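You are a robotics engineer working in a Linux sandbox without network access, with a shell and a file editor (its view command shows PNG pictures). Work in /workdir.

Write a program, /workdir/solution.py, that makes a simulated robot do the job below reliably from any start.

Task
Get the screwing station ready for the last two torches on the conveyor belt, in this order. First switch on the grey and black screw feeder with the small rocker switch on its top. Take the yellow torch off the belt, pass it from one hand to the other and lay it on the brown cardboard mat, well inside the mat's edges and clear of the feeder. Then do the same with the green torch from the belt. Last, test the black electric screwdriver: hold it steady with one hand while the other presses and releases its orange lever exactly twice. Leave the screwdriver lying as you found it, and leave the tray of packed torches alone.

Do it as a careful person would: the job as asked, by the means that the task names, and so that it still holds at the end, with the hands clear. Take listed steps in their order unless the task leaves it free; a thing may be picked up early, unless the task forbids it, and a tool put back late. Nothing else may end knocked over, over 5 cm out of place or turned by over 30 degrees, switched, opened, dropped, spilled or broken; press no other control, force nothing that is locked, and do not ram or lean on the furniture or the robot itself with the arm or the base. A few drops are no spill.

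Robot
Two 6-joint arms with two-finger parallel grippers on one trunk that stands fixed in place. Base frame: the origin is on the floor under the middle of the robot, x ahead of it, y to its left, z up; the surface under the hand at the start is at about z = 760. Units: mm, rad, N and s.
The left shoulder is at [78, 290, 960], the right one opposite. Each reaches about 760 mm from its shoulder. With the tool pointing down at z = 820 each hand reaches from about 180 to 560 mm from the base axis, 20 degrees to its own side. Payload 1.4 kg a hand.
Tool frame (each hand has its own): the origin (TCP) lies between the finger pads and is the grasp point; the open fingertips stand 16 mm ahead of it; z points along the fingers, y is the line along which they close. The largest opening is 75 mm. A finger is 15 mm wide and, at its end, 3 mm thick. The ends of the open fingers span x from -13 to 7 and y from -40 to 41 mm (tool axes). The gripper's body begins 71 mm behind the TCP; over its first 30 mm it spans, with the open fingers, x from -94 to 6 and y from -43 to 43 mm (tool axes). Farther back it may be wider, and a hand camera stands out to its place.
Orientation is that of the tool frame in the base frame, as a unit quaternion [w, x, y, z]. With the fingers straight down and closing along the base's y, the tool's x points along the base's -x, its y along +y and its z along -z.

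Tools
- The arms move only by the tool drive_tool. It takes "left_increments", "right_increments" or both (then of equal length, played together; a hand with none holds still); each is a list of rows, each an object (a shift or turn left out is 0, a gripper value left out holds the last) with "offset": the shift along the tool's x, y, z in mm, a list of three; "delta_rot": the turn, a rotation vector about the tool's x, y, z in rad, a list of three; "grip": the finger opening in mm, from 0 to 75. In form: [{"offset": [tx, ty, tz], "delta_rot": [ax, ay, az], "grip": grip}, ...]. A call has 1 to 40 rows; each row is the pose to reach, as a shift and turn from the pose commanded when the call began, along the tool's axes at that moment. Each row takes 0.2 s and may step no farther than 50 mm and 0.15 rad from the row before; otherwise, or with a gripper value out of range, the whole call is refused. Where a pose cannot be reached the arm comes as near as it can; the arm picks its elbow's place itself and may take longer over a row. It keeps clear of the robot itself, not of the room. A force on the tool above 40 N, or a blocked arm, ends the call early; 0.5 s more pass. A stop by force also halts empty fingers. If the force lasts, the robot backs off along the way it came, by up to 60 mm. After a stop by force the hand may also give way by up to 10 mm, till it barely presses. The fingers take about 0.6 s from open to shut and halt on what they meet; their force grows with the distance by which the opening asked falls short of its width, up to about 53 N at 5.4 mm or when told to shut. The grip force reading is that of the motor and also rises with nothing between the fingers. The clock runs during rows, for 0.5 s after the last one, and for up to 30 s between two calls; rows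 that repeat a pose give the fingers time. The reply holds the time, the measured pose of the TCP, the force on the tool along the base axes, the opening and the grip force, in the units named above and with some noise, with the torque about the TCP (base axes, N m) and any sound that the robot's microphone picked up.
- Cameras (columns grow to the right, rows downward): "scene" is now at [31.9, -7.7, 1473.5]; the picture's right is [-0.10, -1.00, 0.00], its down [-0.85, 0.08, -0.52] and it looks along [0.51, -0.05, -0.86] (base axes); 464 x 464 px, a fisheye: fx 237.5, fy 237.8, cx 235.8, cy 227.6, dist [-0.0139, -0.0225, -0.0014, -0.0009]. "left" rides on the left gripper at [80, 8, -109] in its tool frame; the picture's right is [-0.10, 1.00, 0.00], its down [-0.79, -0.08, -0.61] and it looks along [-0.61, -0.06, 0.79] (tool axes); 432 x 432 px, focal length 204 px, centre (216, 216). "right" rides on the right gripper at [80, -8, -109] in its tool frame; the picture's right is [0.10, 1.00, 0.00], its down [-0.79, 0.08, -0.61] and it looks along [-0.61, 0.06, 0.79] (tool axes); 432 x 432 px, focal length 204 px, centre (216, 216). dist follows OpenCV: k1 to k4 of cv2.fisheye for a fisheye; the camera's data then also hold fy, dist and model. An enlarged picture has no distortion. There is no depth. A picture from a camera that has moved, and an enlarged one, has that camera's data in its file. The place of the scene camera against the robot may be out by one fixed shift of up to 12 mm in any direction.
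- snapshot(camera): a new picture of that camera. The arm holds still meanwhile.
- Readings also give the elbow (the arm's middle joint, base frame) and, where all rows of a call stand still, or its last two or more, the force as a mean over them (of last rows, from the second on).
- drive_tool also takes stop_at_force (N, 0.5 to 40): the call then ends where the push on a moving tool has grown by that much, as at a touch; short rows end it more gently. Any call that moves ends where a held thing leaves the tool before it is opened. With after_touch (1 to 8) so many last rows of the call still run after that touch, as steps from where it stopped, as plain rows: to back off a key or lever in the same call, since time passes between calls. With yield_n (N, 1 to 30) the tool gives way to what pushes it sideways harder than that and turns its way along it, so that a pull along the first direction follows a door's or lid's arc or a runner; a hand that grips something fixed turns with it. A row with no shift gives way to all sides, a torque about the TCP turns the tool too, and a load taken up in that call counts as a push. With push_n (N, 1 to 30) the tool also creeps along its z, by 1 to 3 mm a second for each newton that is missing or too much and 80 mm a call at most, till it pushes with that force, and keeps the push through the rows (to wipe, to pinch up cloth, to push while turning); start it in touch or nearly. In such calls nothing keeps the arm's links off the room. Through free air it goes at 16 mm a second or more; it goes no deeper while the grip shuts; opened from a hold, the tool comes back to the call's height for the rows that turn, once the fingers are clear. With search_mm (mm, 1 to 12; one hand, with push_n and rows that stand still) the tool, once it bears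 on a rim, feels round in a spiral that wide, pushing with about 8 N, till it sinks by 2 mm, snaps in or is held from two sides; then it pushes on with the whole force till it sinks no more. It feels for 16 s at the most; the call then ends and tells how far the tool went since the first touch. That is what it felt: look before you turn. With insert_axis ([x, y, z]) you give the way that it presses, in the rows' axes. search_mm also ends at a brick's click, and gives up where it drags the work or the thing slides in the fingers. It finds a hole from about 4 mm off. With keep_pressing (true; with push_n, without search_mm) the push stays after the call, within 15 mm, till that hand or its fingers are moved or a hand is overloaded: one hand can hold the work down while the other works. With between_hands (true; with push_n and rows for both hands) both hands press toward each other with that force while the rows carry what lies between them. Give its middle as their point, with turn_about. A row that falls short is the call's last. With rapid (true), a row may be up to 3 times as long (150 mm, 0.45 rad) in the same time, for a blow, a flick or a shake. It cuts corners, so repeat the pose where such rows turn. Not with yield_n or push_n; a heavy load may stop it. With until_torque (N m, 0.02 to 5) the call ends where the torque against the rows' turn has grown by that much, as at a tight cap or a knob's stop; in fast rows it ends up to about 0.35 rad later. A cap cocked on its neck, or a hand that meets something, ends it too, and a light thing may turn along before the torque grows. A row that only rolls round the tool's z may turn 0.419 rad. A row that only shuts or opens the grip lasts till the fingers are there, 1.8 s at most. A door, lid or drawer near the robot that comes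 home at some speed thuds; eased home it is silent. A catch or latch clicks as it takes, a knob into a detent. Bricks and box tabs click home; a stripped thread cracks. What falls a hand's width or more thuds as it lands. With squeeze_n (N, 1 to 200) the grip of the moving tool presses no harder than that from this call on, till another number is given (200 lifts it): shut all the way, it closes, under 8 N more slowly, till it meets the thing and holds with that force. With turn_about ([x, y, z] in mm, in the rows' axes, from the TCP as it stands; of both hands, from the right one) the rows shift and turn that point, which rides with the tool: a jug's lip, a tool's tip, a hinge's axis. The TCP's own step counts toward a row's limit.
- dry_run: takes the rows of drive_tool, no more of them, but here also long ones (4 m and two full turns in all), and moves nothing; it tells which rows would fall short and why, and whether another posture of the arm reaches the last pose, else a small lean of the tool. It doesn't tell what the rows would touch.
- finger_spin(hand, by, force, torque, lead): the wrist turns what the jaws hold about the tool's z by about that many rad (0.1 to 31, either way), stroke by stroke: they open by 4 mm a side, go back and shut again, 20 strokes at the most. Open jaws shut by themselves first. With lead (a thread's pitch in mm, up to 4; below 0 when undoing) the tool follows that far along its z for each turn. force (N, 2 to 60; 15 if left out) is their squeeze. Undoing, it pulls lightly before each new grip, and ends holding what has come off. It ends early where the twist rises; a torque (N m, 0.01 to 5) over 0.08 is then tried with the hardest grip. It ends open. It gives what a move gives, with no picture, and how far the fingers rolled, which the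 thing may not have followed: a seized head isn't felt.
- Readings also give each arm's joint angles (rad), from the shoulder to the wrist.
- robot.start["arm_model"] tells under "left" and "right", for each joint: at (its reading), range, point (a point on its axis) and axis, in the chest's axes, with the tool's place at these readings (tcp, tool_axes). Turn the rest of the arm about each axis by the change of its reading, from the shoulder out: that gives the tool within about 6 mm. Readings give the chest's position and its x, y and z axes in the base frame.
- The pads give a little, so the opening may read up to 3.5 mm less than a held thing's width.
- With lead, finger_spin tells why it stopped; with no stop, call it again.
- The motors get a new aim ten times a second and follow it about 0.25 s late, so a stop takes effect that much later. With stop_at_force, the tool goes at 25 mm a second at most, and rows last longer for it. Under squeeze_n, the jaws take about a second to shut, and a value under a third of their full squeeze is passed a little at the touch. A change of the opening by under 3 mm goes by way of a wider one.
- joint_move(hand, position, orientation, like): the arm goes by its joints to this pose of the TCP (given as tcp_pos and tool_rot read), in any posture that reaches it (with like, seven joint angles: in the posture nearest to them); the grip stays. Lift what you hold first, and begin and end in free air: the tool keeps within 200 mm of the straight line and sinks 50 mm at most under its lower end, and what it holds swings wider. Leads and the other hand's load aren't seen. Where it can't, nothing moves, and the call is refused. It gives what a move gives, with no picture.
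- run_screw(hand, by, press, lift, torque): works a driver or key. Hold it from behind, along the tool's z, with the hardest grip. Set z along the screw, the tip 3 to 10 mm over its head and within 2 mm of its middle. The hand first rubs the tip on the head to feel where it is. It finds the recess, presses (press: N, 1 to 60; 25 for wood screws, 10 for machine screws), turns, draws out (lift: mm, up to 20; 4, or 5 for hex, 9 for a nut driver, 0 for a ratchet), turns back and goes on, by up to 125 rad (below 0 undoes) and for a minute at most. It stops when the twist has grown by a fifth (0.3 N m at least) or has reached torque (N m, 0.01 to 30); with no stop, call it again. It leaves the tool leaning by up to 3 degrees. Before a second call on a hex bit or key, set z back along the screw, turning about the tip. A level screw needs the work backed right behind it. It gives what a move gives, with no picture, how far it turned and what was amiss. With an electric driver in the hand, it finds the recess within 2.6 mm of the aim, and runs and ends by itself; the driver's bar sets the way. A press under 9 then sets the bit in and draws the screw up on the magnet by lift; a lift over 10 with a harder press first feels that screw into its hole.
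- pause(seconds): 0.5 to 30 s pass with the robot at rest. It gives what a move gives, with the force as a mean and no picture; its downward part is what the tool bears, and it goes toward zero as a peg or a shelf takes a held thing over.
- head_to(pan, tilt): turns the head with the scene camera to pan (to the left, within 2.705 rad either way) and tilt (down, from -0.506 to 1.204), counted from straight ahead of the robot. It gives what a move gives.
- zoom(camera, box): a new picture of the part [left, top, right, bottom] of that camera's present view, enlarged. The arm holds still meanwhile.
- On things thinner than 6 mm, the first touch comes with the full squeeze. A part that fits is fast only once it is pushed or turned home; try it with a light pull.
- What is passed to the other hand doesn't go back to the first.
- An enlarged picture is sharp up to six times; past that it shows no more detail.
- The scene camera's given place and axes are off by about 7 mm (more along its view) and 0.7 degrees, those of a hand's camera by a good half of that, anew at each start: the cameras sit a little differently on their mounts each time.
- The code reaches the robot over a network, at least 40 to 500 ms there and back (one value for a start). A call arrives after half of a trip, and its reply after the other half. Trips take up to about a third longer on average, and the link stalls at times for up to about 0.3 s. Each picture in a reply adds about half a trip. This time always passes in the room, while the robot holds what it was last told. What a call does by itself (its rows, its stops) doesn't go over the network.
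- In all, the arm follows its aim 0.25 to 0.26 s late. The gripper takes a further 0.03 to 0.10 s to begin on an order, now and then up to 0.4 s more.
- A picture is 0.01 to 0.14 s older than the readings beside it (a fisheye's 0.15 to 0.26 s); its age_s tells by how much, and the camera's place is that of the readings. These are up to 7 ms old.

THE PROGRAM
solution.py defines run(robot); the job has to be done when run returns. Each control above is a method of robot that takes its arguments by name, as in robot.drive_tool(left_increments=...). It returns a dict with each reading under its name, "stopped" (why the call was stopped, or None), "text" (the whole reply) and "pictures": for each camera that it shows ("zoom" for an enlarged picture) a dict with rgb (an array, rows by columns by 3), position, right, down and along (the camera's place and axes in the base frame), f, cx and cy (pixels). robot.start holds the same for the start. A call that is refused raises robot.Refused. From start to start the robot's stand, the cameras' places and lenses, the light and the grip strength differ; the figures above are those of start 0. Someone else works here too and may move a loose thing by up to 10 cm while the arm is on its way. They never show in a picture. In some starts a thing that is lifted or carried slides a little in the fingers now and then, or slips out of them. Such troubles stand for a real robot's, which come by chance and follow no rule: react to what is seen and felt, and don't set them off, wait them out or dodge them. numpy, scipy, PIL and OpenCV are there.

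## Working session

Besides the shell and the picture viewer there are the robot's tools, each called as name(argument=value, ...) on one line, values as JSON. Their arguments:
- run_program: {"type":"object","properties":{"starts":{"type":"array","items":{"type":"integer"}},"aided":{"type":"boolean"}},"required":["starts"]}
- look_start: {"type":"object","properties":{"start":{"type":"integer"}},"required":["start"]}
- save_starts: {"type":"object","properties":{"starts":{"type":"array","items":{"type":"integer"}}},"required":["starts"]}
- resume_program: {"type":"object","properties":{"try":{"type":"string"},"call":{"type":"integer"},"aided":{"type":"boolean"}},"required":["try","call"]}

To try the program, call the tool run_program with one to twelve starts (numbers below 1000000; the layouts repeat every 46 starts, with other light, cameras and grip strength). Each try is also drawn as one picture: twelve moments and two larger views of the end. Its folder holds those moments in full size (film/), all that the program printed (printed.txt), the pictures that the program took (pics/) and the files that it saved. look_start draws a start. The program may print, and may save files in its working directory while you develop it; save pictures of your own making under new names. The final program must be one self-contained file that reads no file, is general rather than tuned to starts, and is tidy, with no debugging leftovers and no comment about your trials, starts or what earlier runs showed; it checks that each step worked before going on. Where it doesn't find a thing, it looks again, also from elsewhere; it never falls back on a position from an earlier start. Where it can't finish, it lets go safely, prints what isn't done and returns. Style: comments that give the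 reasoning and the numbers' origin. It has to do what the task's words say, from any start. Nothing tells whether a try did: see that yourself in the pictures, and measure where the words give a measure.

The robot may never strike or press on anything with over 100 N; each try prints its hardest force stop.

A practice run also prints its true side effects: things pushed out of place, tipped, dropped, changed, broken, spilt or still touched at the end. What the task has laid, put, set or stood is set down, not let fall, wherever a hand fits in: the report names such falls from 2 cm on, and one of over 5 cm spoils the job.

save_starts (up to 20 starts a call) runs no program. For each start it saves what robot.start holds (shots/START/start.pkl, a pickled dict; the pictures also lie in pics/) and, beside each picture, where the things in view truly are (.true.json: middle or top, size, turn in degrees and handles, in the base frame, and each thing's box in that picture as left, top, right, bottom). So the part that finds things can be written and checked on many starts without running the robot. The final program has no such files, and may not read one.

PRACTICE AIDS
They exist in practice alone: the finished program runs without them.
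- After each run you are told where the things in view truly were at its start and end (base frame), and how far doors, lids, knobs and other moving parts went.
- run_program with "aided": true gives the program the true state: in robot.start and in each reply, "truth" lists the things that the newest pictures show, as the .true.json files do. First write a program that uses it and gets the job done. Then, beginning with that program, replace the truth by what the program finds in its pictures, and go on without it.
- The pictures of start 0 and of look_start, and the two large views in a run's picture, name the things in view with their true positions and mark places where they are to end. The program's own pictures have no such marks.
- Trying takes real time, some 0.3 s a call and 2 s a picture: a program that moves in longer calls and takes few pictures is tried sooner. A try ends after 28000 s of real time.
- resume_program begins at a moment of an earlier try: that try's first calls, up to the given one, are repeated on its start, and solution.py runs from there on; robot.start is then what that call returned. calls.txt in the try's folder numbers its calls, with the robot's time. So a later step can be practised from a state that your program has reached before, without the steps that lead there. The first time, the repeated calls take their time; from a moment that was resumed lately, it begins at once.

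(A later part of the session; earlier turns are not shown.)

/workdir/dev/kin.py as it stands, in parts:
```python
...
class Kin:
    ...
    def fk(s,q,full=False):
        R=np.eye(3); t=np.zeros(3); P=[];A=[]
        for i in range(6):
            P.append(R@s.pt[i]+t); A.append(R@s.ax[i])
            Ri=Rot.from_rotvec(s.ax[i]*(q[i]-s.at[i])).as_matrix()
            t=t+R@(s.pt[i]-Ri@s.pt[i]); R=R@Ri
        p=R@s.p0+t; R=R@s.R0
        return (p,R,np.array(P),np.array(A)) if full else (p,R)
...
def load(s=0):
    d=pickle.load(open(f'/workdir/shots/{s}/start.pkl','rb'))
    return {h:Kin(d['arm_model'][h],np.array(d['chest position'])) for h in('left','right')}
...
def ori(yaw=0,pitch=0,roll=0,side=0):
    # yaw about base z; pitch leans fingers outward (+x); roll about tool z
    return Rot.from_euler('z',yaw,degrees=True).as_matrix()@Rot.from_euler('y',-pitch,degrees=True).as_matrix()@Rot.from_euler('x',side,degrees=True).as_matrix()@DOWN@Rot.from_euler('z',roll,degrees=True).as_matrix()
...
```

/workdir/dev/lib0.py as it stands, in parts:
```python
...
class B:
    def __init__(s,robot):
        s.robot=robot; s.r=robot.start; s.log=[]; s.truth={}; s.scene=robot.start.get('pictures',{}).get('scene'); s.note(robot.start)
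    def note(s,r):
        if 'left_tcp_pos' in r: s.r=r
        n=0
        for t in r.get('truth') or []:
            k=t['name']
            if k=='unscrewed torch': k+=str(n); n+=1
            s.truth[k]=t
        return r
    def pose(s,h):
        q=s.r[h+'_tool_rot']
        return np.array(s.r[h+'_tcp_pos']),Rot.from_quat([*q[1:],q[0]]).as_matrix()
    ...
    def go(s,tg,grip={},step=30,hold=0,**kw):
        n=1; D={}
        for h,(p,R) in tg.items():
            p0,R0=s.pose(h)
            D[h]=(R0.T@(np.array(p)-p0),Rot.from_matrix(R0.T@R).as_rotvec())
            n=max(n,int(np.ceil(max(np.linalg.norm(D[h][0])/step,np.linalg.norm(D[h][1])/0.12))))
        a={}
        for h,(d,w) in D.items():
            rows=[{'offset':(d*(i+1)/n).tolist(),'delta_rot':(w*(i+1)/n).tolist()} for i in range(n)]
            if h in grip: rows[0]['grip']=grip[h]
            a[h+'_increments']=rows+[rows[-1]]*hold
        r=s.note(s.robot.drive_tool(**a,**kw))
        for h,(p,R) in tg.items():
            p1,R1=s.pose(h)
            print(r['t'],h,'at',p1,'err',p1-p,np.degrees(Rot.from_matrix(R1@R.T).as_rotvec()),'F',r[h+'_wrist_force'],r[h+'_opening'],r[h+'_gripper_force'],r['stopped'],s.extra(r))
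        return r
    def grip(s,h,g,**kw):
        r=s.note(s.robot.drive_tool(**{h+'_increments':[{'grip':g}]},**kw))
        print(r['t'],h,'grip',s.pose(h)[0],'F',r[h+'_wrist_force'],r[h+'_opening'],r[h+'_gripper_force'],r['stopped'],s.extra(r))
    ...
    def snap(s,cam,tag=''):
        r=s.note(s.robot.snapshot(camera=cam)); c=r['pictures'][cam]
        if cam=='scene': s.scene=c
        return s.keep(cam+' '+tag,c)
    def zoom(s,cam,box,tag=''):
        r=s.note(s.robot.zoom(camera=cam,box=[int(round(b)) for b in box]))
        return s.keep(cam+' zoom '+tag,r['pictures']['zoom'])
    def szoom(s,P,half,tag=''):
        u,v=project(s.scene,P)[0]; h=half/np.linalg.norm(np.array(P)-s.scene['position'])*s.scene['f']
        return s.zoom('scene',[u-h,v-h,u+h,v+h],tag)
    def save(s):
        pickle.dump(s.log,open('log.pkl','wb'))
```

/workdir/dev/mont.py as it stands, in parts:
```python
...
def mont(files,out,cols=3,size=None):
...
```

View /workdir/pics/m1.png

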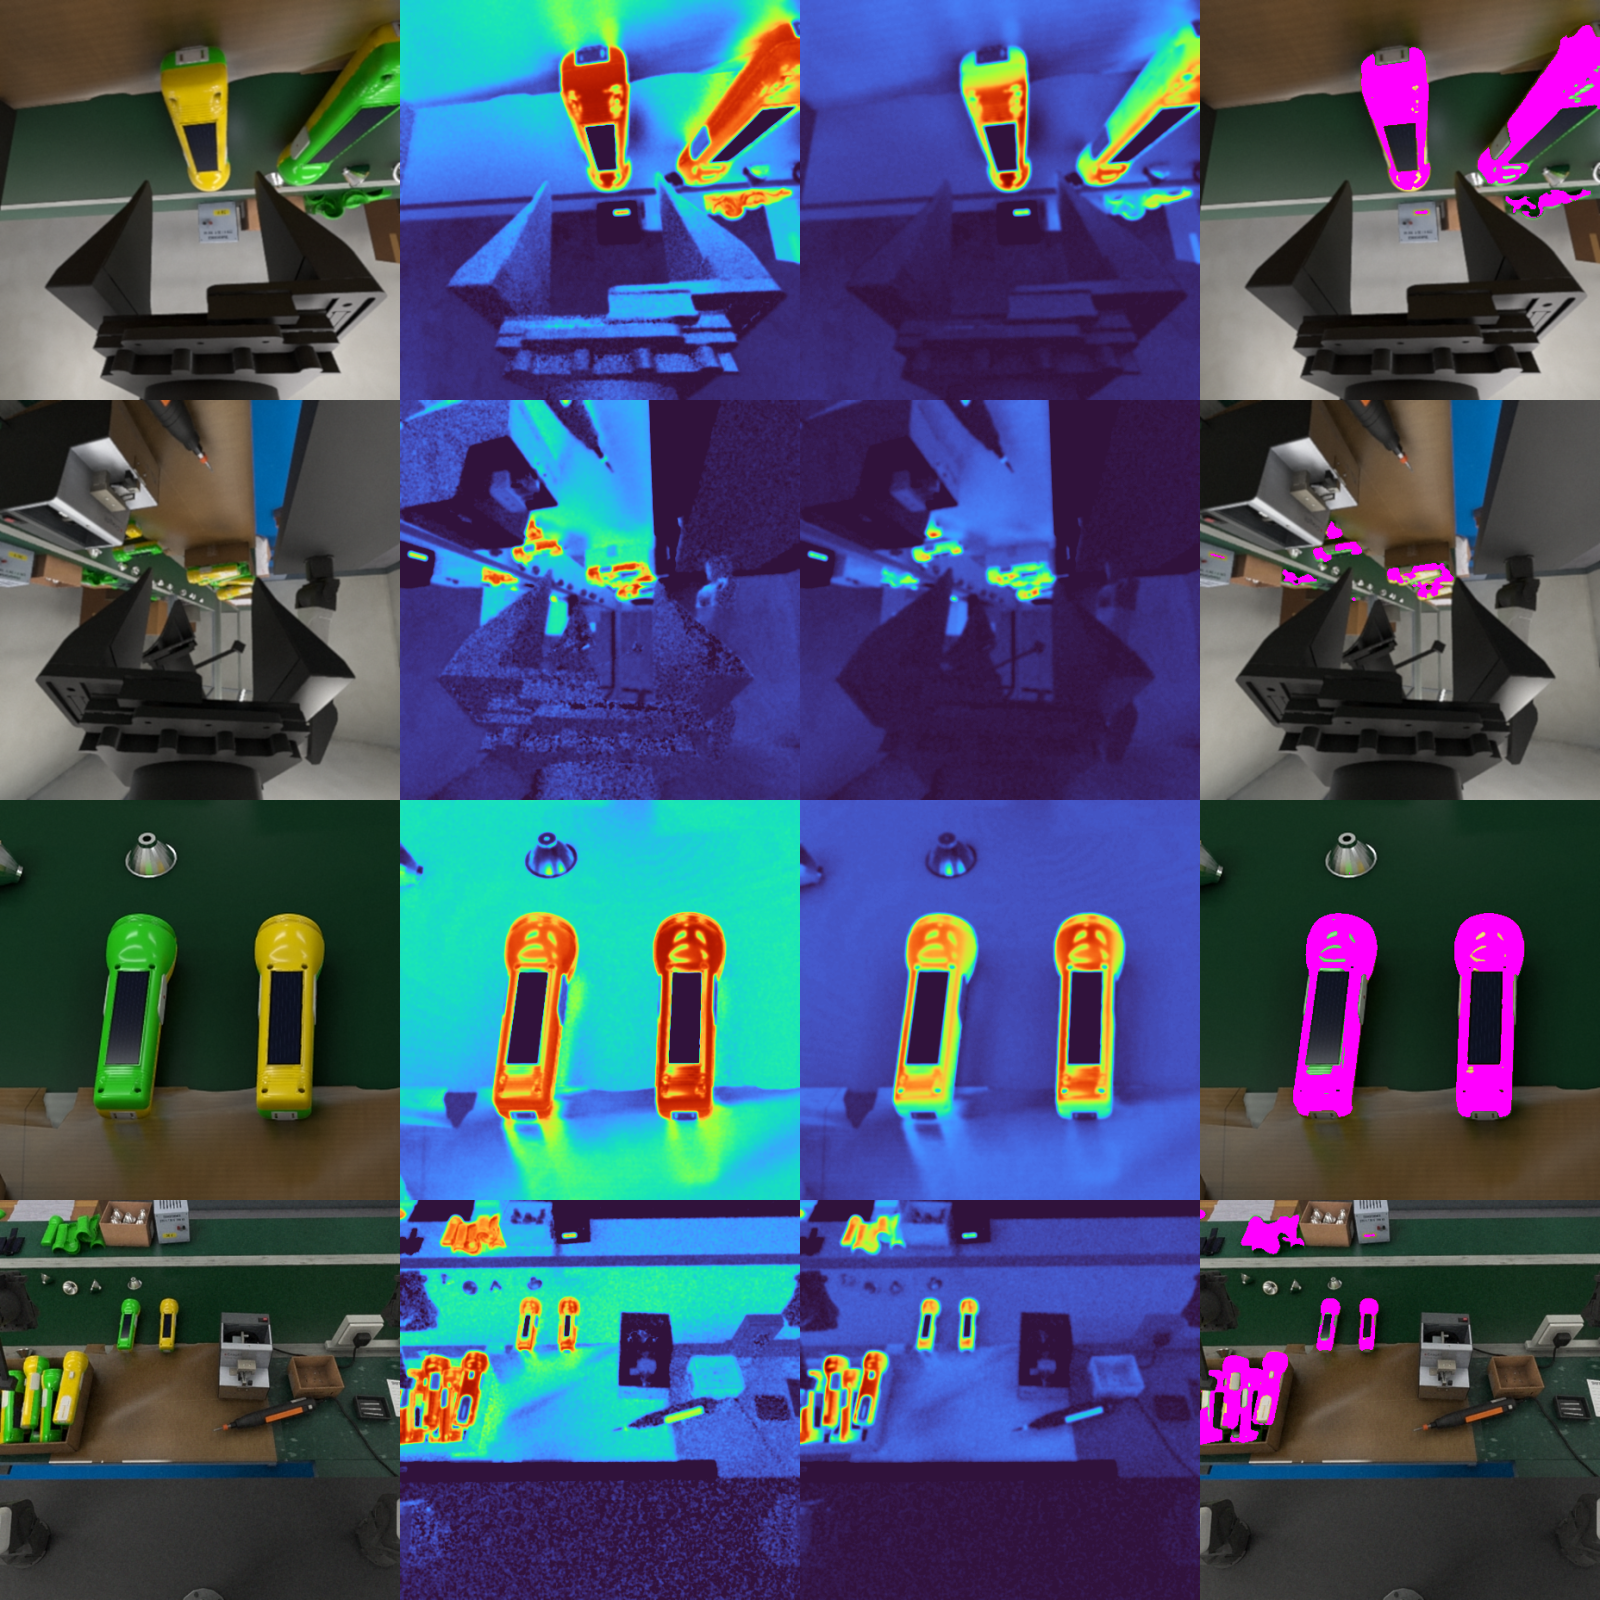

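```bash
cd /workdir; cat > dev/ik2.py <<'E'
import numpy as np, pickle,sys
sys.path.insert(0,'dev')
from kin import load, ori
np.set_printoptions(precision=2,suppress=True,linewidth=150)
def unit(v): return v/np.linalg.norm(v)
class Reach:
    def __init__(s,m,chest):
        j=[0,1,3,4,5,6]
        pt=np.array(m['point'])[j]+chest; ax=np.array(m['axis'])[j]
        s.range=np.array(m['range'])[j]
        p=np.array(m['tcp'])+chest; R=np.array(m['tool_axes']).T
        wrist=pt[5]+ax[5]*((pt[4]-pt[5])@ax[5])
        s.wrist=R.T@(wrist-p)
        s.base=np.r_[pt[0,:2],pt[1,2]]
        s.len=np.linalg.norm(np.diff([s.base,pt[1],pt[2],pt[3],wrist],axis=0),axis=1)
        s.sign=np.array([np.sign(ax[0,2]),1,1,1,np.sign(ax[4]@np.cross(ax[1],R[:,2])),np.sign(ax[5]@R[:,2])])
        s.zero=0
        s.zero=np.array(m['at'])[j]-s.solve(p,R)[0]
    def solve(s,p,R):
        w=p+R@s.wrist-s.base; az=np.arctan2(w[1],w[0])
        out=np.array([np.cos(az),np.sin(az),0]); n=np.array([-out[1],out[0],0]); z=R[:,2]
        dip=np.arctan2(-z[2],z@out)
        a0,a,b,c=s.len
        x=np.hypot(w[0],w[1])-a0-c*np.cos(dip); y=w[2]+c*np.sin(dip)
        d=np.hypot(x,y)
        bend=np.arccos(np.clip((d*d-a*a-b*b)/(2*a*b),-1,1))
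        up=np.arctan2(-y,x)-np.arctan2(b*np.sin(bend),a+b*np.cos(bend))
        k=unit(np.cross(n,z))
        q=np.array([az,up,bend,dip-up-bend,-np.arcsin(z@n),np.arctan2(np.cross(k,R[:,0])@z,k@R[:,0])])
        return q*s.sign+s.zero,a+b-d
d=pickle.load(open('/workdir/shots/0/start.pkl','rb'))
A={h:Reach(d['arm_model'][h],np.array(d['chest position'])) for h in('left','right')}
if __name__=='__main__':
    K=load()
    for h in A:
        print(A[h].len,A[h].sign,A[h].zero,A[h].wrist)
        for i in range(3):
            q=K[h].at+np.random.uniform(-.6,.6,6); print(A[h].solve(*K[h].fk(q))[0]-q)
    for M in ([385,170],[335,120],[385,70],[435,120]):
        M=np.r_[M,0.]; print('M',M)
        for psi in (60,75,90):
            u=np.array([np.cos(np.radians(psi)),np.sin(np.radians(psi)),0]); C=M+[-20,-40,840]
            print(' hand',psi,*A['left'].solve(C+55*u,ori(psi-180,40)),*A['right'].solve(C-15*u,ori(psi,40)))
        for psi in (0,20,45):
            u=np.array([np.cos(np.radians(psi)),np.sin(np.radians(psi)),0]); v=np.array([-u[1],u[0],0])
            print(' lay',psi,*A['right'].solve(M+[0,0,784]+45*v-15*u,ori(psi,40)),*A['right'].solve(M+[0,0,784]-45*v-15*u,ori(psi,40)))
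        C=M+[-59,-313,782]; a=np.array([-.26,.97,0])
        print(' hold',*A['left'].solve(C+65*a,ori(-75,40)))
        from scipy.spatial.transform import Rotation as Rot
        for lean in(0,20,36): print(' press',lean,*A['right'].solve(C+[-15,-10,30],Rot.from_rotvec(-np.radians(lean)*a).as_matrix()@ori(105,40)))
E
python3 dev/ik2.py | sed -E 's/([0-9]\.[0-9]{2})[0-9]+/\1/g'
```

```text
[ 19.96 263.98 252.28  74.04] [-1.  1.  1.  1. -1. -1.] [ 0.    1.57  0.24 -0.24  1.57  0.  ] [ -44.02    0.02 -166.26]
[ 0. -0.  0. -0.  0. -0.]
[-0.  0. -0.  0. -0. -0.]
[ 0.  0. -0.  0. -0. -0.]
[ 20.04 263.95 252.29  74.04] [1. 1. 1. 1. 1. 1.] [ 0.    1.57  0.24 -0.24  1.57  0.  ] [ -44.01    0.01 -166.32]
[-0. -0.  0. -0.  0. -0.]
[-0. -0.  0. -0. -0. -0.]
[-0. -0.  0. -0. -0. -0.]
M [385. 170.   0.]
 hand 60 [ 0.16  0.6   1.67  1.16  0.93 -2.03] 126.37 [ 0.94  0.61  1.71  0.12  1.5  -0.09] 132.92
 hand 75 [ 0.14  0.44  1.91  0.9   0.88 -1.73] 169.48 [ 0.89  0.64  1.66  0.19  1.3  -0.33] 124.17
 hand 90 [ 0.14  0.28  2.14  0.61  0.88 -1.39] 216.19 [ 0.84  0.7   1.54  0.34  1.13 -0.6 ] 105.52
 lay 0 [1.14 1.48 0.24 1.09 2.19 1.03] -8.40 [1.06 0.93 1.33 0.49 2.17 0.94] 75.10
 lay 20 [1.13 1.1  1.03 0.48 2.04 0.65] 39.40 [1.   0.85 1.52 0.18 1.97 0.52] 101.75
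 lay 45 [1.09 0.92 1.4  0.15 1.76 0.23] 84.56 [0.91 0.85 1.54 0.06 1.65 0.09] 104.60
 hold [ 0.93  0.59  2.04 -0.15  1.33 -0.3 ] 194.19
 press 0 [ 0.28  0.29  2.27  0.57  0.87 -1.55] 244.08
 press 20 [ 0.28  0.08  2.62  0.08  0.88 -1.55] 323.43
 press 36 [ 0.28  0.05  2.88 -0.43  0.88 -1.55] 386.74
M [335. 120.   0.]
 hand 60 [ 0.33  0.44  1.91  0.95  0.89 -1.82] 169.70 [ 0.96  0.39  2.07 -0.01  1.52 -0.06] 200.27
 hand 75 [ 0.32  0.28  2.14  0.67  0.87 -1.49] 215.50 [ 0.9   0.41  2.03  0.05  1.31 -0.32] 192.23
 hand 90 [ 0.35  0.12  2.35  0.39  0.92 -1.13] 261.91 [ 0.85  0.46  1.93  0.19  1.13 -0.59] 173.92
 lay 0 [1.19 1.01 1.17 0.66 2.21 1.09] 54.50 [1.11 0.71 1.75 0.33 2.18 0.99] 140.06
 lay 20 [1.18 0.84 1.53 0.26 2.07 0.7 ] 103.42 [1.03 0.64 1.91 0.01 1.99 0.56] 169.35
 lay 45 [ 1.14  0.71  1.81 -0.04  1.79  0.27] 150.75 [ 0.93  0.64  1.93 -0.13  1.66  0.11] 174.29
 hold [ 1.11  0.63  1.96 -0.14  1.44 -0.16] 179.49
 press 0 [ 0.12  0.13  2.48  0.65  0.88 -1.76] 290.89
 press 20 [ 0.07 -0.11  2.78  0.28  0.82 -1.81] 364.02
 press 36 [ 0.02 -0.21  3.03 -0.11  0.75 -1.86] 424.26
M [385.  70.   0.]
 hand 60 [ 0.41  0.64  1.58  1.01  0.88 -1.72] 112.07 [ 0.77  0.37  2.09  0.    1.39 -0.21] 204.66
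 hand 75 [ 0.41  0.47  1.86  0.69  0.88 -1.38] 159.68 [ 0.71  0.41  2.02  0.11  1.2  -0.48] 190.39
 hand 90 [ 0.44  0.33  2.09  0.38  0.95 -1.03] 206.08 [ 0.67  0.48  1.89  0.29  1.04 -0.77] 166.31
 lay 0 [1.05 0.9  1.4  0.45 2.16 0.93] 84.22 [0.94 0.64 1.88 0.16 2.12 0.81] 163.93
 lay 20 [1.04 0.76 1.69 0.12 1.99 0.56] 130.00 [ 0.86  0.61  1.98 -0.08  1.89  0.4 ] 184.19
 lay 45 [ 0.97  0.65  1.92 -0.12  1.69  0.14] 170.91 [ 0.75  0.63  1.96 -0.14  1.55 -0.02] 178.43
 hold [ 1.06  0.83  1.58  0.05  1.41 -0.19] 111.82
 press 0 [-0.09  0.33  2.22  0.87  0.92 -2.01] 233.66
 press 20 [-0.17  0.14  2.52  0.52  0.8  -2.15] 299.33
 press 36 [-0.26  0.08  2.73  0.21  0.67 -2.27] 349.73
M [435. 120.   0.]
 hand 60 [ 0.25  0.8   1.32  1.24  0.9  -1.92] 73.72 [ 0.77  0.6   1.73  0.13  1.4  -0.21] 136.62
 hand 75 [ 0.24  0.61  1.63  0.91  0.87 -1.6 ] 119.67 [ 0.73  0.64  1.65  0.24  1.21 -0.47] 122.68
 hand 90 [ 0.25  0.45  1.9   0.58  0.9  -1.25] 167.58 [ 0.69  0.71  1.5   0.44  1.05 -0.75] 99.16
 lay 0 [1.02 1.22 0.76 0.74 2.15 0.89] 17.52 [0.92 0.86 1.48 0.33 2.11 0.79] 95.31
 lay 20 [1.   1.   1.23 0.32 1.97 0.53] 62.34 [0.85 0.81 1.6  0.1  1.88 0.39] 114.23
 lay 45 [0.95 0.86 1.52 0.07 1.67 0.12] 101.74 [ 0.76  0.84  1.56  0.04  1.55 -0.02] 108.10
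 hold [ 0.91  0.79  1.66  0.04  1.32 -0.31] 124.19
 press 0 [ 0.08  0.45  2.03  0.81  0.89 -1.8 ] 193.98
 press 20 [ 0.05  0.25  2.39  0.34  0.82 -1.85] 269.36
 press 36 [ 0.01  0.18  2.64 -0.11  0.75 -1.87] 329.86
```

```bash
cd /workdir; python3 - <<'E'
s=open('dev/lib0.py').read()
s=s.replace("""            p0,R0=s.pose(h)
            D[h]""","""            p0,R0=s.cmd.get(h) or s.pose(h)
            s.cmd[h]=(np.array(p,float),R)
            D[h]""").replace("s.log=[];","s.log=[]; s.cmd={};").replace("""            p1,R1=s.pose(h)
""","""            p1,R1=s.pose(h)
            if r['stopped'] or 'out of reach' in r['text']: s.cmd[h]=(p1,R1)
""")
open('dev/lib0.py','w').write(s)
E
cat > dev/e3.py <<'E'
def run(robot):
    b=B(robot)
    try:
        b.note(robot.head_to(pan=0.0,tilt=0.95)); b.snap('scene')
        M=np.array(b.truth['taped cardboard mat']['top']); S=M+[136,-277,142]; T=M+[218,-20,20]
        R=ori(0,55)
        b.go({'left':([440,330,1020],R),'right':([440,-380,1020],R)})
        b.zoom('left',[126,110,306,290],'open'); b.zoom('right',[126,110,306,290],'open')
        R2=ori(0,28); tip=np.array([5.5,0,15.5]); P=S+[0,-4.5,4]-R2@tip
        b.go({'right':(P+[-10,0,50],R2)},grip={'right':0})
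        b.go({'right':(P+[0,0,15],R2)},step=10,hold=2)
        b.snap('right','sw'); b.zoom('right',[180,140,252,212],'sw')
        b.go({'right':(P+[0,0,-15],R2)},step=3,stop_at_force=8)
        b.zoom('right',[180,140,252,212],'swtouch')
        b.go({'right':(P+[0,0,15],R2)},step=10,hold=2)
        b.zoom('right',[180,140,252,212],'swafter')
        b.go({'right':(P+[-10,0,70],R2)})
        b.go({'right':([330,-250,1000],ori(45,40))})
        b.szoom(S,80,'swafter')
        R=ori(0,40); G=T+[-55,0,0]
        b.go({'left':(G+[-40,0,120],R)}); b.snap('left','t120')
        b.go({'left':(G+[-20,0,55],R)},step=15,hold=1); b.snap('left','t55')
        b.go({'left':(G,R)},step=8,hold=2); b.snap('left','t0')
        b.grip('left',0); b.snap('left','grip')
        b.go({'left':(G+[-20,0,70],R)},step=10); b.snap('left','lift')
        psi=80; u=np.array([np.cos(np.radians(psi)),np.sin(np.radians(psi)),0]); C=M+[-20,-40,90]
        b.go({'left':(C+55*u,ori(psi-180,40))},step=15,hold=1); b.snap('left','carry')
        Rr=ori(psi,40); H=C-15*u
        b.go({'right':(H-110*u+[0,0,120],Rr)}); b.snap('right','h120'); b.szoom(C,200,'h')
        b.go({'right':(H-40*u+[0,0,60],Rr)},step=15,hold=1); b.snap('right','h60')
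        b.go({'right':(H,Rr)},step=5,hold=1,stop_at_force=10); b.snap('right','h0'); b.snap('left','h0'); b.szoom(C+[0,0,50],170,'h0')
        b.grip('right',0); b.grip('left',75)
        b.go({'left':(C+120*u+[0,0,90],ori(psi-180,40))},step=15); b.snap('right','held')
        b.go({'left':([400,330,1000],ori(-30,40))})
        Rr=ori(45,40); G=M+[-32,32,22]-[10,10,0]
        b.go({'right':(G+[0,0,30],Rr)},step=15,hold=1); b.snap('right','prelay')
        for z in range(24,-20,-6): b.go({'right':(G+[0,0,z],Rr)},step=3,hold=2)
        b.snap('right','lay')
        b.go({'right':(G+[0,0,-6],Rr)},step=3,hold=2)
        b.grip('right',75); b.snap('right','laid')
        b.go({'right':(G+[-20,-20,90],Rr)},step=12); b.snap('right','laid')
        b.go({'right':(G+[-60,-100,180],Rr)})
        D=M+[-59,-313,20]; a=np.array([-.26,.97,0]); m=np.array([-.57,-.15,.81])
        Rr=Rot.from_rotvec(-np.radians(15)*a).as_matrix()@ori(80,38); P=D+23*m-5*a-Rr@tip
        b.go({'right':(P+[0,-50,130],Rr)})
        Rl=ori(-75,40); H=D+68*a+[0,0,4]
        b.go({'left':(H+50*a+[0,0,130],Rl)}); b.snap('left','d130')
        b.go({'left':(H+20*a+[0,0,55],Rl)},grip={'left':60},step=15,hold=1); b.snap('left','d55')
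        b.go({'left':(H,Rl)},step=5,hold=2,stop_at_force=10); b.snap('left','d0')
        b.grip('left',0,squeeze_n=30); b.snap('left','dgrip')
        b.go({'right':(P+60*m-15*a,Rr)},step=15,hold=1); b.snap('right','l60')
        b.go({'right':(P+20*m,Rr)},step=10,hold=2); b.snap('right','l20'); b.zoom('right',[126,70,306,250],'l20'); b.szoom(D+[0,0,50],170,'l20')
    finally:
        b.save()
E
cat dev/lib0.py dev/e3.py > solution.py
```

```text
(no output)
```

run_program(starts=[4], aided=true)

```text
start 4: the program ran to its end; ended at 86 s after 74 calls; force stops 0; side effects: driver is still touched; unscrewed torch was let fall 4 cm into its place; picture: runs/008_start4/film.png
truly, at the start (base frame, mm): unscrewed torch middle [603.0, 100.0, 782.0], turned -90.0 degrees; taped cardboard mat top [385.0, 120.0, 762.0], turned -90.0 degrees; unscrewed torch middle [604.0, 220.0, 782.0], turned -90.0 degrees; electric screwdriver middle [326.0, -193.0, 782.0], turned -165.0 degrees; screwdriver lever middle [314.0, -196.0, 799.0], turned to -0.0 degrees (shut 0.0, open 4.0); spare bit middle [327.0, -425.0, 766.0], turned 173.0 degrees; bit box middle [340.0, -425.0, 771.0], turned -94.0 degrees; spare bit middle [340.0, -425.0, 766.0], turned 176.0 degrees; spare bit middle [353.0, -425.0, 766.0], turned 179.0 degrees; screwdriver cord middle [267.0, -551.0, 766.0]; torch plug slider middle [300.0, 303.0, 861.0], slid to 0.0 (shut 0.0, open 16.0); screwdriver bit middle [293.0, -65.0, 781.0], turned to -0.0 degrees (shut 0.0, open 360.0); count slip middle [370.0, -530.0, 761.0], its own corners [[323.0, -486.0, 760.0], [313.0, -559.0, 760.0], [417.0, -574.0, 760.0], [427.0, -501.0, 760.0]], 100% lying open; feeder plug middle [509.0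, -420.0, 845.0], turned -90.0 degrees; torch switch middle [386.0, 304.0, 873.0], slid to -0.0 (shut 0.0, open 5.0); screwed torch middle [363.0, 308.0, 853.0], turned 92.0 degrees
truly, at the end (base frame, mm): unscrewed torch middle [403.0, 74.0, 785.0], turned 160.0 degrees; unscrewed torch middle [604.0, 220.0, 782.0], turned -90.0 degrees; electric screwdriver middle [324.0, -194.0, 781.0], turned -164.0 degrees; screwdriver lever middle [312.0, -198.0, 799.0], turned to -0.0 degrees (shut 0.0, open 4.0); direction switch middle [334.0, -264.0, 795.0], slid to 0.0 (shut 0.0, open 6.0); screwdriver bit middle [288.0, -67.0, 781.0], turned to -0.0 degrees (shut 0.0, open 360.0); screw box middle [420.0, -293.0, 790.0], turned -88.0 degrees; screw feeder middle [458.0, -108.0, 832.0], turned -94.0 degrees; screw middle [421.0, -320.0, 766.0], turned -5.0 degrees; screw middle [445.0, -308.0, 766.0], turned 33.0 degrees; screw middle [493.0, -149.0, 840.0], turned -101.0 degrees; screw middle [446.0, -322.0, 766.0], turned 82.0 degrees; screw middle [495.0, -121.0, 840.0], turned -30.0 degrees; bit box middle [340.0, -425.0, 771.0], turned -94.0 degrees; feeder cord middle [495.0, -321.0, 771.0]; feeder plug middle [509.0, -420.0, 845.0], turned -90.0 degrees
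truly, parts that move: screwdriver lever turns from 0 (shut) to 4 (open) degrees: -0 at the start, -0 to -0 on the way, -0 at the end; torch plug slider slides from 0 (shut) to 16 (open) mm: 0 at the start, 0 to 0 on the way, 0 at the end; screwdriver bit turns from 0 (shut) to 360 (open) degrees: -0 at the start, -0 to -0 on the way, -0 at the end; torch switch slides from 0 (shut) to 5 (open) mm: -0 at the start, -0 to -0 on the way, -0 at the end; feeder power switch turns from -12 (shut) to 12 (open) degrees: -12 at the start, -12 to 12 on the way, 12 at the end; direction switch slides from 0 (shut) to 6 (open) mm: 0 at the start, 0 to 0 on the way, 0 at the end
] err [ 1.5 -3.1  6.5] [ 0.3  0.4 -0.2] F [-2.9, -3.9, 2.9] 0.0 40.7 None []
39.6 right grip [363.9  62.2 858.5] F [-3.6, -3.8, 3.0] 0.0 40.7 None []
40.7 left grip [372.2 136.9 853.1] F [-1.8, 0.9, 0.0] 74.9 0.1 None []
42.9 left at [383.3 197.4 939.9] err [-2.5 -0.8 -2.1] [0.5 0.8 0.1] F [0.9, -1.0, -2.8] 74.9 0.0 None []
45.7 left at [ 398.8  326.9 1001.4] err [-1.2 -3.1  1.4] [-0.3  0.5 -0.3] F [3.5, -0.1, 1.3] 74.9 0.1 None []
47.6 right at [346.8 143.9 822.5] err [3.8 1.9 8.5] [ 1.2 -0.5  0.3] F [-5.3, -8.1, 3.5] 0.0 40.5 None []
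49.3 right at [347.1 144.9 822. ] err [ 4.1  2.9 14. ] [ 1.3 -0.6  0.3] F [-1.9, -3.6, 4.4] 0.0 40.5 None []
50.8 right at [345.3 145.4 811. ] err [2.3 3.4 9. ] [1.1 0.  0.3] F [-1.9, -1.6, 2.4] 0.0 40.3 None []
52.4 right at [345.1 144.9 803. ] err [2.1 2.9 7. ] [0.6 0.2 0.2] F [-0.7, -0.1, 1.9] 0.0 40.7 None []
53.9 right at [345.6 145.2 796.3] err [2.6 3.2 6.3] [0.6 0.2 0.2] F [-0.1, -1.0, 1.9] 0.0 40.7 None []
55.5 right at [345.6 145.4 791.3] err [2.6 3.4 7.3] [0.7 0.1 0.2] F [0.2, 0.5, 1.8] 0.0 40.4 None []
57.0 right at [345.5 146.1 789.9] err [ 2.5  4.1 11.9] [0.8 0.1 0.2] F [-0.7, -0.3, 4.7] 0.0 41.6 None []
58.6 right at [345.8 145.8 789.4] err [ 2.8  3.8 17.4] [0.8 0.  0.1] F [-2.2, -3.1, 8.2] 0.0 40.5 None []
60.2 right at [345.8 145.9 789. ] err [ 2.8  3.9 23. ] [0.8 0.  0.1] F [-2.9, -5.0, 10.7] 0.0 40.6 None []
62.2 right at [345.8 146.  789.8] err [ 2.8  4.  11.8] [0.8 0.  0.3] F [-0.1, -1.1, 5.6] 0.0 40.6 None []
63.5 right grip [348.7 146.8 790.8] F [-1.0, -2.0, 4.1] 74.4 0.1 None []
66.0 right at [327.  122.4 868.7] err [ 4.   0.4 -5.3] [-0.3  0.4 -0. ] F [1.3, 3.8, -1.3] 74.5 0.0 None []
67.6 right at [286.2  46.4 963.9] err [ 3.2  4.4 -0.1] [ 0.2  0.1 -0.4] F [2.1, 3.0, 0.1] 74.5 0.1 None []
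70.3 right at [ 309.1 -257.   941.7] err [-0.3  0.5 -3.4] [-0.3  0.4 -0.2] F [-3.2, 3.8, -1.1] 74.5 0.1 None []
73.9 left at [295.4 -76.  921.1] err [0.1 2.5 5.1] [-0.  -0.3  0.3] F [-3.9, 6.1, -1.5] 74.9 0.1 None []
75.9 left at [ 304.4 -109.   850.4] err [ 1.3 -1.4  9.4] [-0.3 -0.3 -0. ] F [-0.3, 0.7, 1.6] 59.9 0.1 None []
79.4 left at [ 308.4 -125.7  792.7] err [0.1 1.3 6.7] [-0.   0.  -0.1] F [-1.4, 2.9, 1.5] 59.9 0.0 None []
81.2 left grip [ 311.4 -127.2  793.7] F [-0.5, 1.0, 0.2] 33.7 27.7 None []
83.4 right at [ 282.4 -230.4  865.3] err [3.3 0.6 1.6] [ 0.4 -0.2  0. ] F [-0.5, -2.1, 1.1] 74.5 0.1 None []
85.4 right at [ 301.5 -209.5  833.7] err [3.5 1.  2.4] [ 0.5 -0.2  0.3] F [0.1, -2.0, 2.1] 74.5 0.1 None []
```

```bash
cd /workdir; head -22 runs/008_start4/printed.txt; cat > dev/show.py <<'E'
import sys; sys.path.insert(0,'dev')
import pickle,cv2,numpy as np; from mont import mont
L=pickle.load(open(sys.argv[1]+'/log.pkl','rb')); W=int(sys.argv[2])
sel=[int(a) for a in sys.argv[3:]] or range(len(L))
ims=[]
for i in sel:
    im=cv2.resize(L[i]['pic']['rgb'][...,::-1],(W,W),interpolation=cv2.INTER_AREA if W<432 else cv2.INTER_CUBIC)
    cv2.putText(im,f"{i} {L[i]['tag']}",(5,W-8),0,0.5,(255,255,0)); ims.append(im)
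mont(ims,'pics/m1.png',1860//W)
E
python3 dev/show.py runs/008_start4 310
```

```text
4.2 left at [ 439.6  328.7 1024.3] err [-0.4 -1.3  4.3] [-0.2 -0.3  0. ] F [-0.7, -1.0, 1.5] 75.0 0.1 None []
4.2 right at [ 440.  -380.1 1018.7] err [ 0.  -0.1 -1.3] [-0.   0.5 -0.2] F [3.7, -2.2, 2.5] 75.0 0.0 None []
6.5 right at [ 507.3 -162.5  976.5] err [-1.3 -1.   2.2] [-0.1 -0.6  0.2] F [-8.1, -4.0, -3.8] 0.0 40.4 None []
8.3 right at [ 518.  -160.4  946. ] err [-0.6  1.1  6.7] [ 0.2 -0.5  0.1] F [-1.5, 1.6, 2.0] 0.0 40.3 None []
11.1 right at [ 516.3 -161.8  929.4] err [-2.3 -0.3 20.1] [-0.1 -0.2  0.1] F [-3.4, -1.3, -0.4] 0.0 40.5 stopped in row 11 (right hand): the force on the tool changed by as much as was asked; the commanded pose now lies on the row's line, as far along as the tool got ['heard: click', "stopped in row 11 (right hand): the force on the tool changed by as much as was asked; the commanded pose now lies on the row's line, as far along as the tool got"]
12.5 right at [ 520.1 -160.8  940.8] err [1.5 0.7 1.5] [-0.  -0.2  0.1] F [-5.9, -2.0, -1.1] 0.0 40.7 None []
13.6 right at [ 510.5 -162.4  983.1] err [  1.9  -0.9 -11.2] [-0.5  1.3  0.2] F [-0.6, -0.3, -3.1] 0.0 41.2 None []
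15.5 right at [ 336.  -248.9 1001.3] err [6.  1.1 1.3] [-0.1 -0.1 -0.3] F [1.6, 1.1, 2.8] 0.0 40.7 None []
17.9 left at [506.8  99.5 908.6] err [-1.2 -0.5  6.6] [-0.3 -0.7 -0.1] F [-7.8, 5.3, -1.1] 75.0 0.0 None []
19.8 left at [529.2  97.7 847.9] err [ 1.2 -2.3 10.9] [-0.4 -0.5  0.5] F [-1.7, 0.9, 2.0] 75.0 0.0 None []
22.4 left at [545.2  98.2 788.7] err [-2.8 -1.8  6.7] [-0.1  0.   0.3] F [-4.5, 1.4, 1.7] 75.0 0.1 None []
24.1 left grip [546.4  97.5 790.3] F [-3.7, 1.2, 0.8] 40.1 56.7 None []
26.4 left at [523.9 101.3 843.7] err [-4.1  1.3 -8.3] [ 0.4  1.8 -0.2] F [6.9, -3.6, -2.9] 40.1 57.1 None []
30.2 left at [372.3 135.9 853.6] err [-2.3  1.7  1.6] [ 0.9 -0.1  0.4] F [-4.6, -0.7, -1.0] 39.8 56.4 None []
32.2 right at [345.9 -44.9 971.5] err [ 2.6 -1.8 -0.5] [ 0.1  0.4 -0.6] F [-5.2, -2.4, -2.4] 0.0 40.9 None []
34.5 right at [355.7  22.9 911.7] err [ 0.3 -2.9 -0.3] [0.1 0.7 0.1] F [-3.7, -3.2, -1.0] 0.0 41.2 None []
38.4 right at [363.9  62.1 858.5] err [ 1.5 -3.1  6.5] [ 0.3  0.4 -0.2] F [-2.9, -3.9, 2.9] 0.0 40.7 None []
39.6 right grip [363.9  62.2 858.5] F [-3.6, -3.8, 3.0] 0.0 40.7 None []
40.7 left grip [372.2 136.9 853.1] F [-1.8, 0.9, 0.0] 74.9 0.1 None []
42.9 left at [383.3 197.4 939.9] err [-2.5 -0.8 -2.1] [0.5 0.8 0.1] F [0.9, -1.0, -2.8] 74.9 0.0 None []
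45.7 left at [ 398.8  326.9 1001.4] err [-1.2 -3.1  1.4] [-0.3  0.5 -0.3] F [3.5, -0.1, 1.3] 74.9 0.1 None []
47.6 right at [346.8 143.9 822.5] err [3.8 1.9 8.5] [ 1.2 -0.5  0.3] F [-5.3, -8.1, 3.5] 0.0 40.5 None []
```

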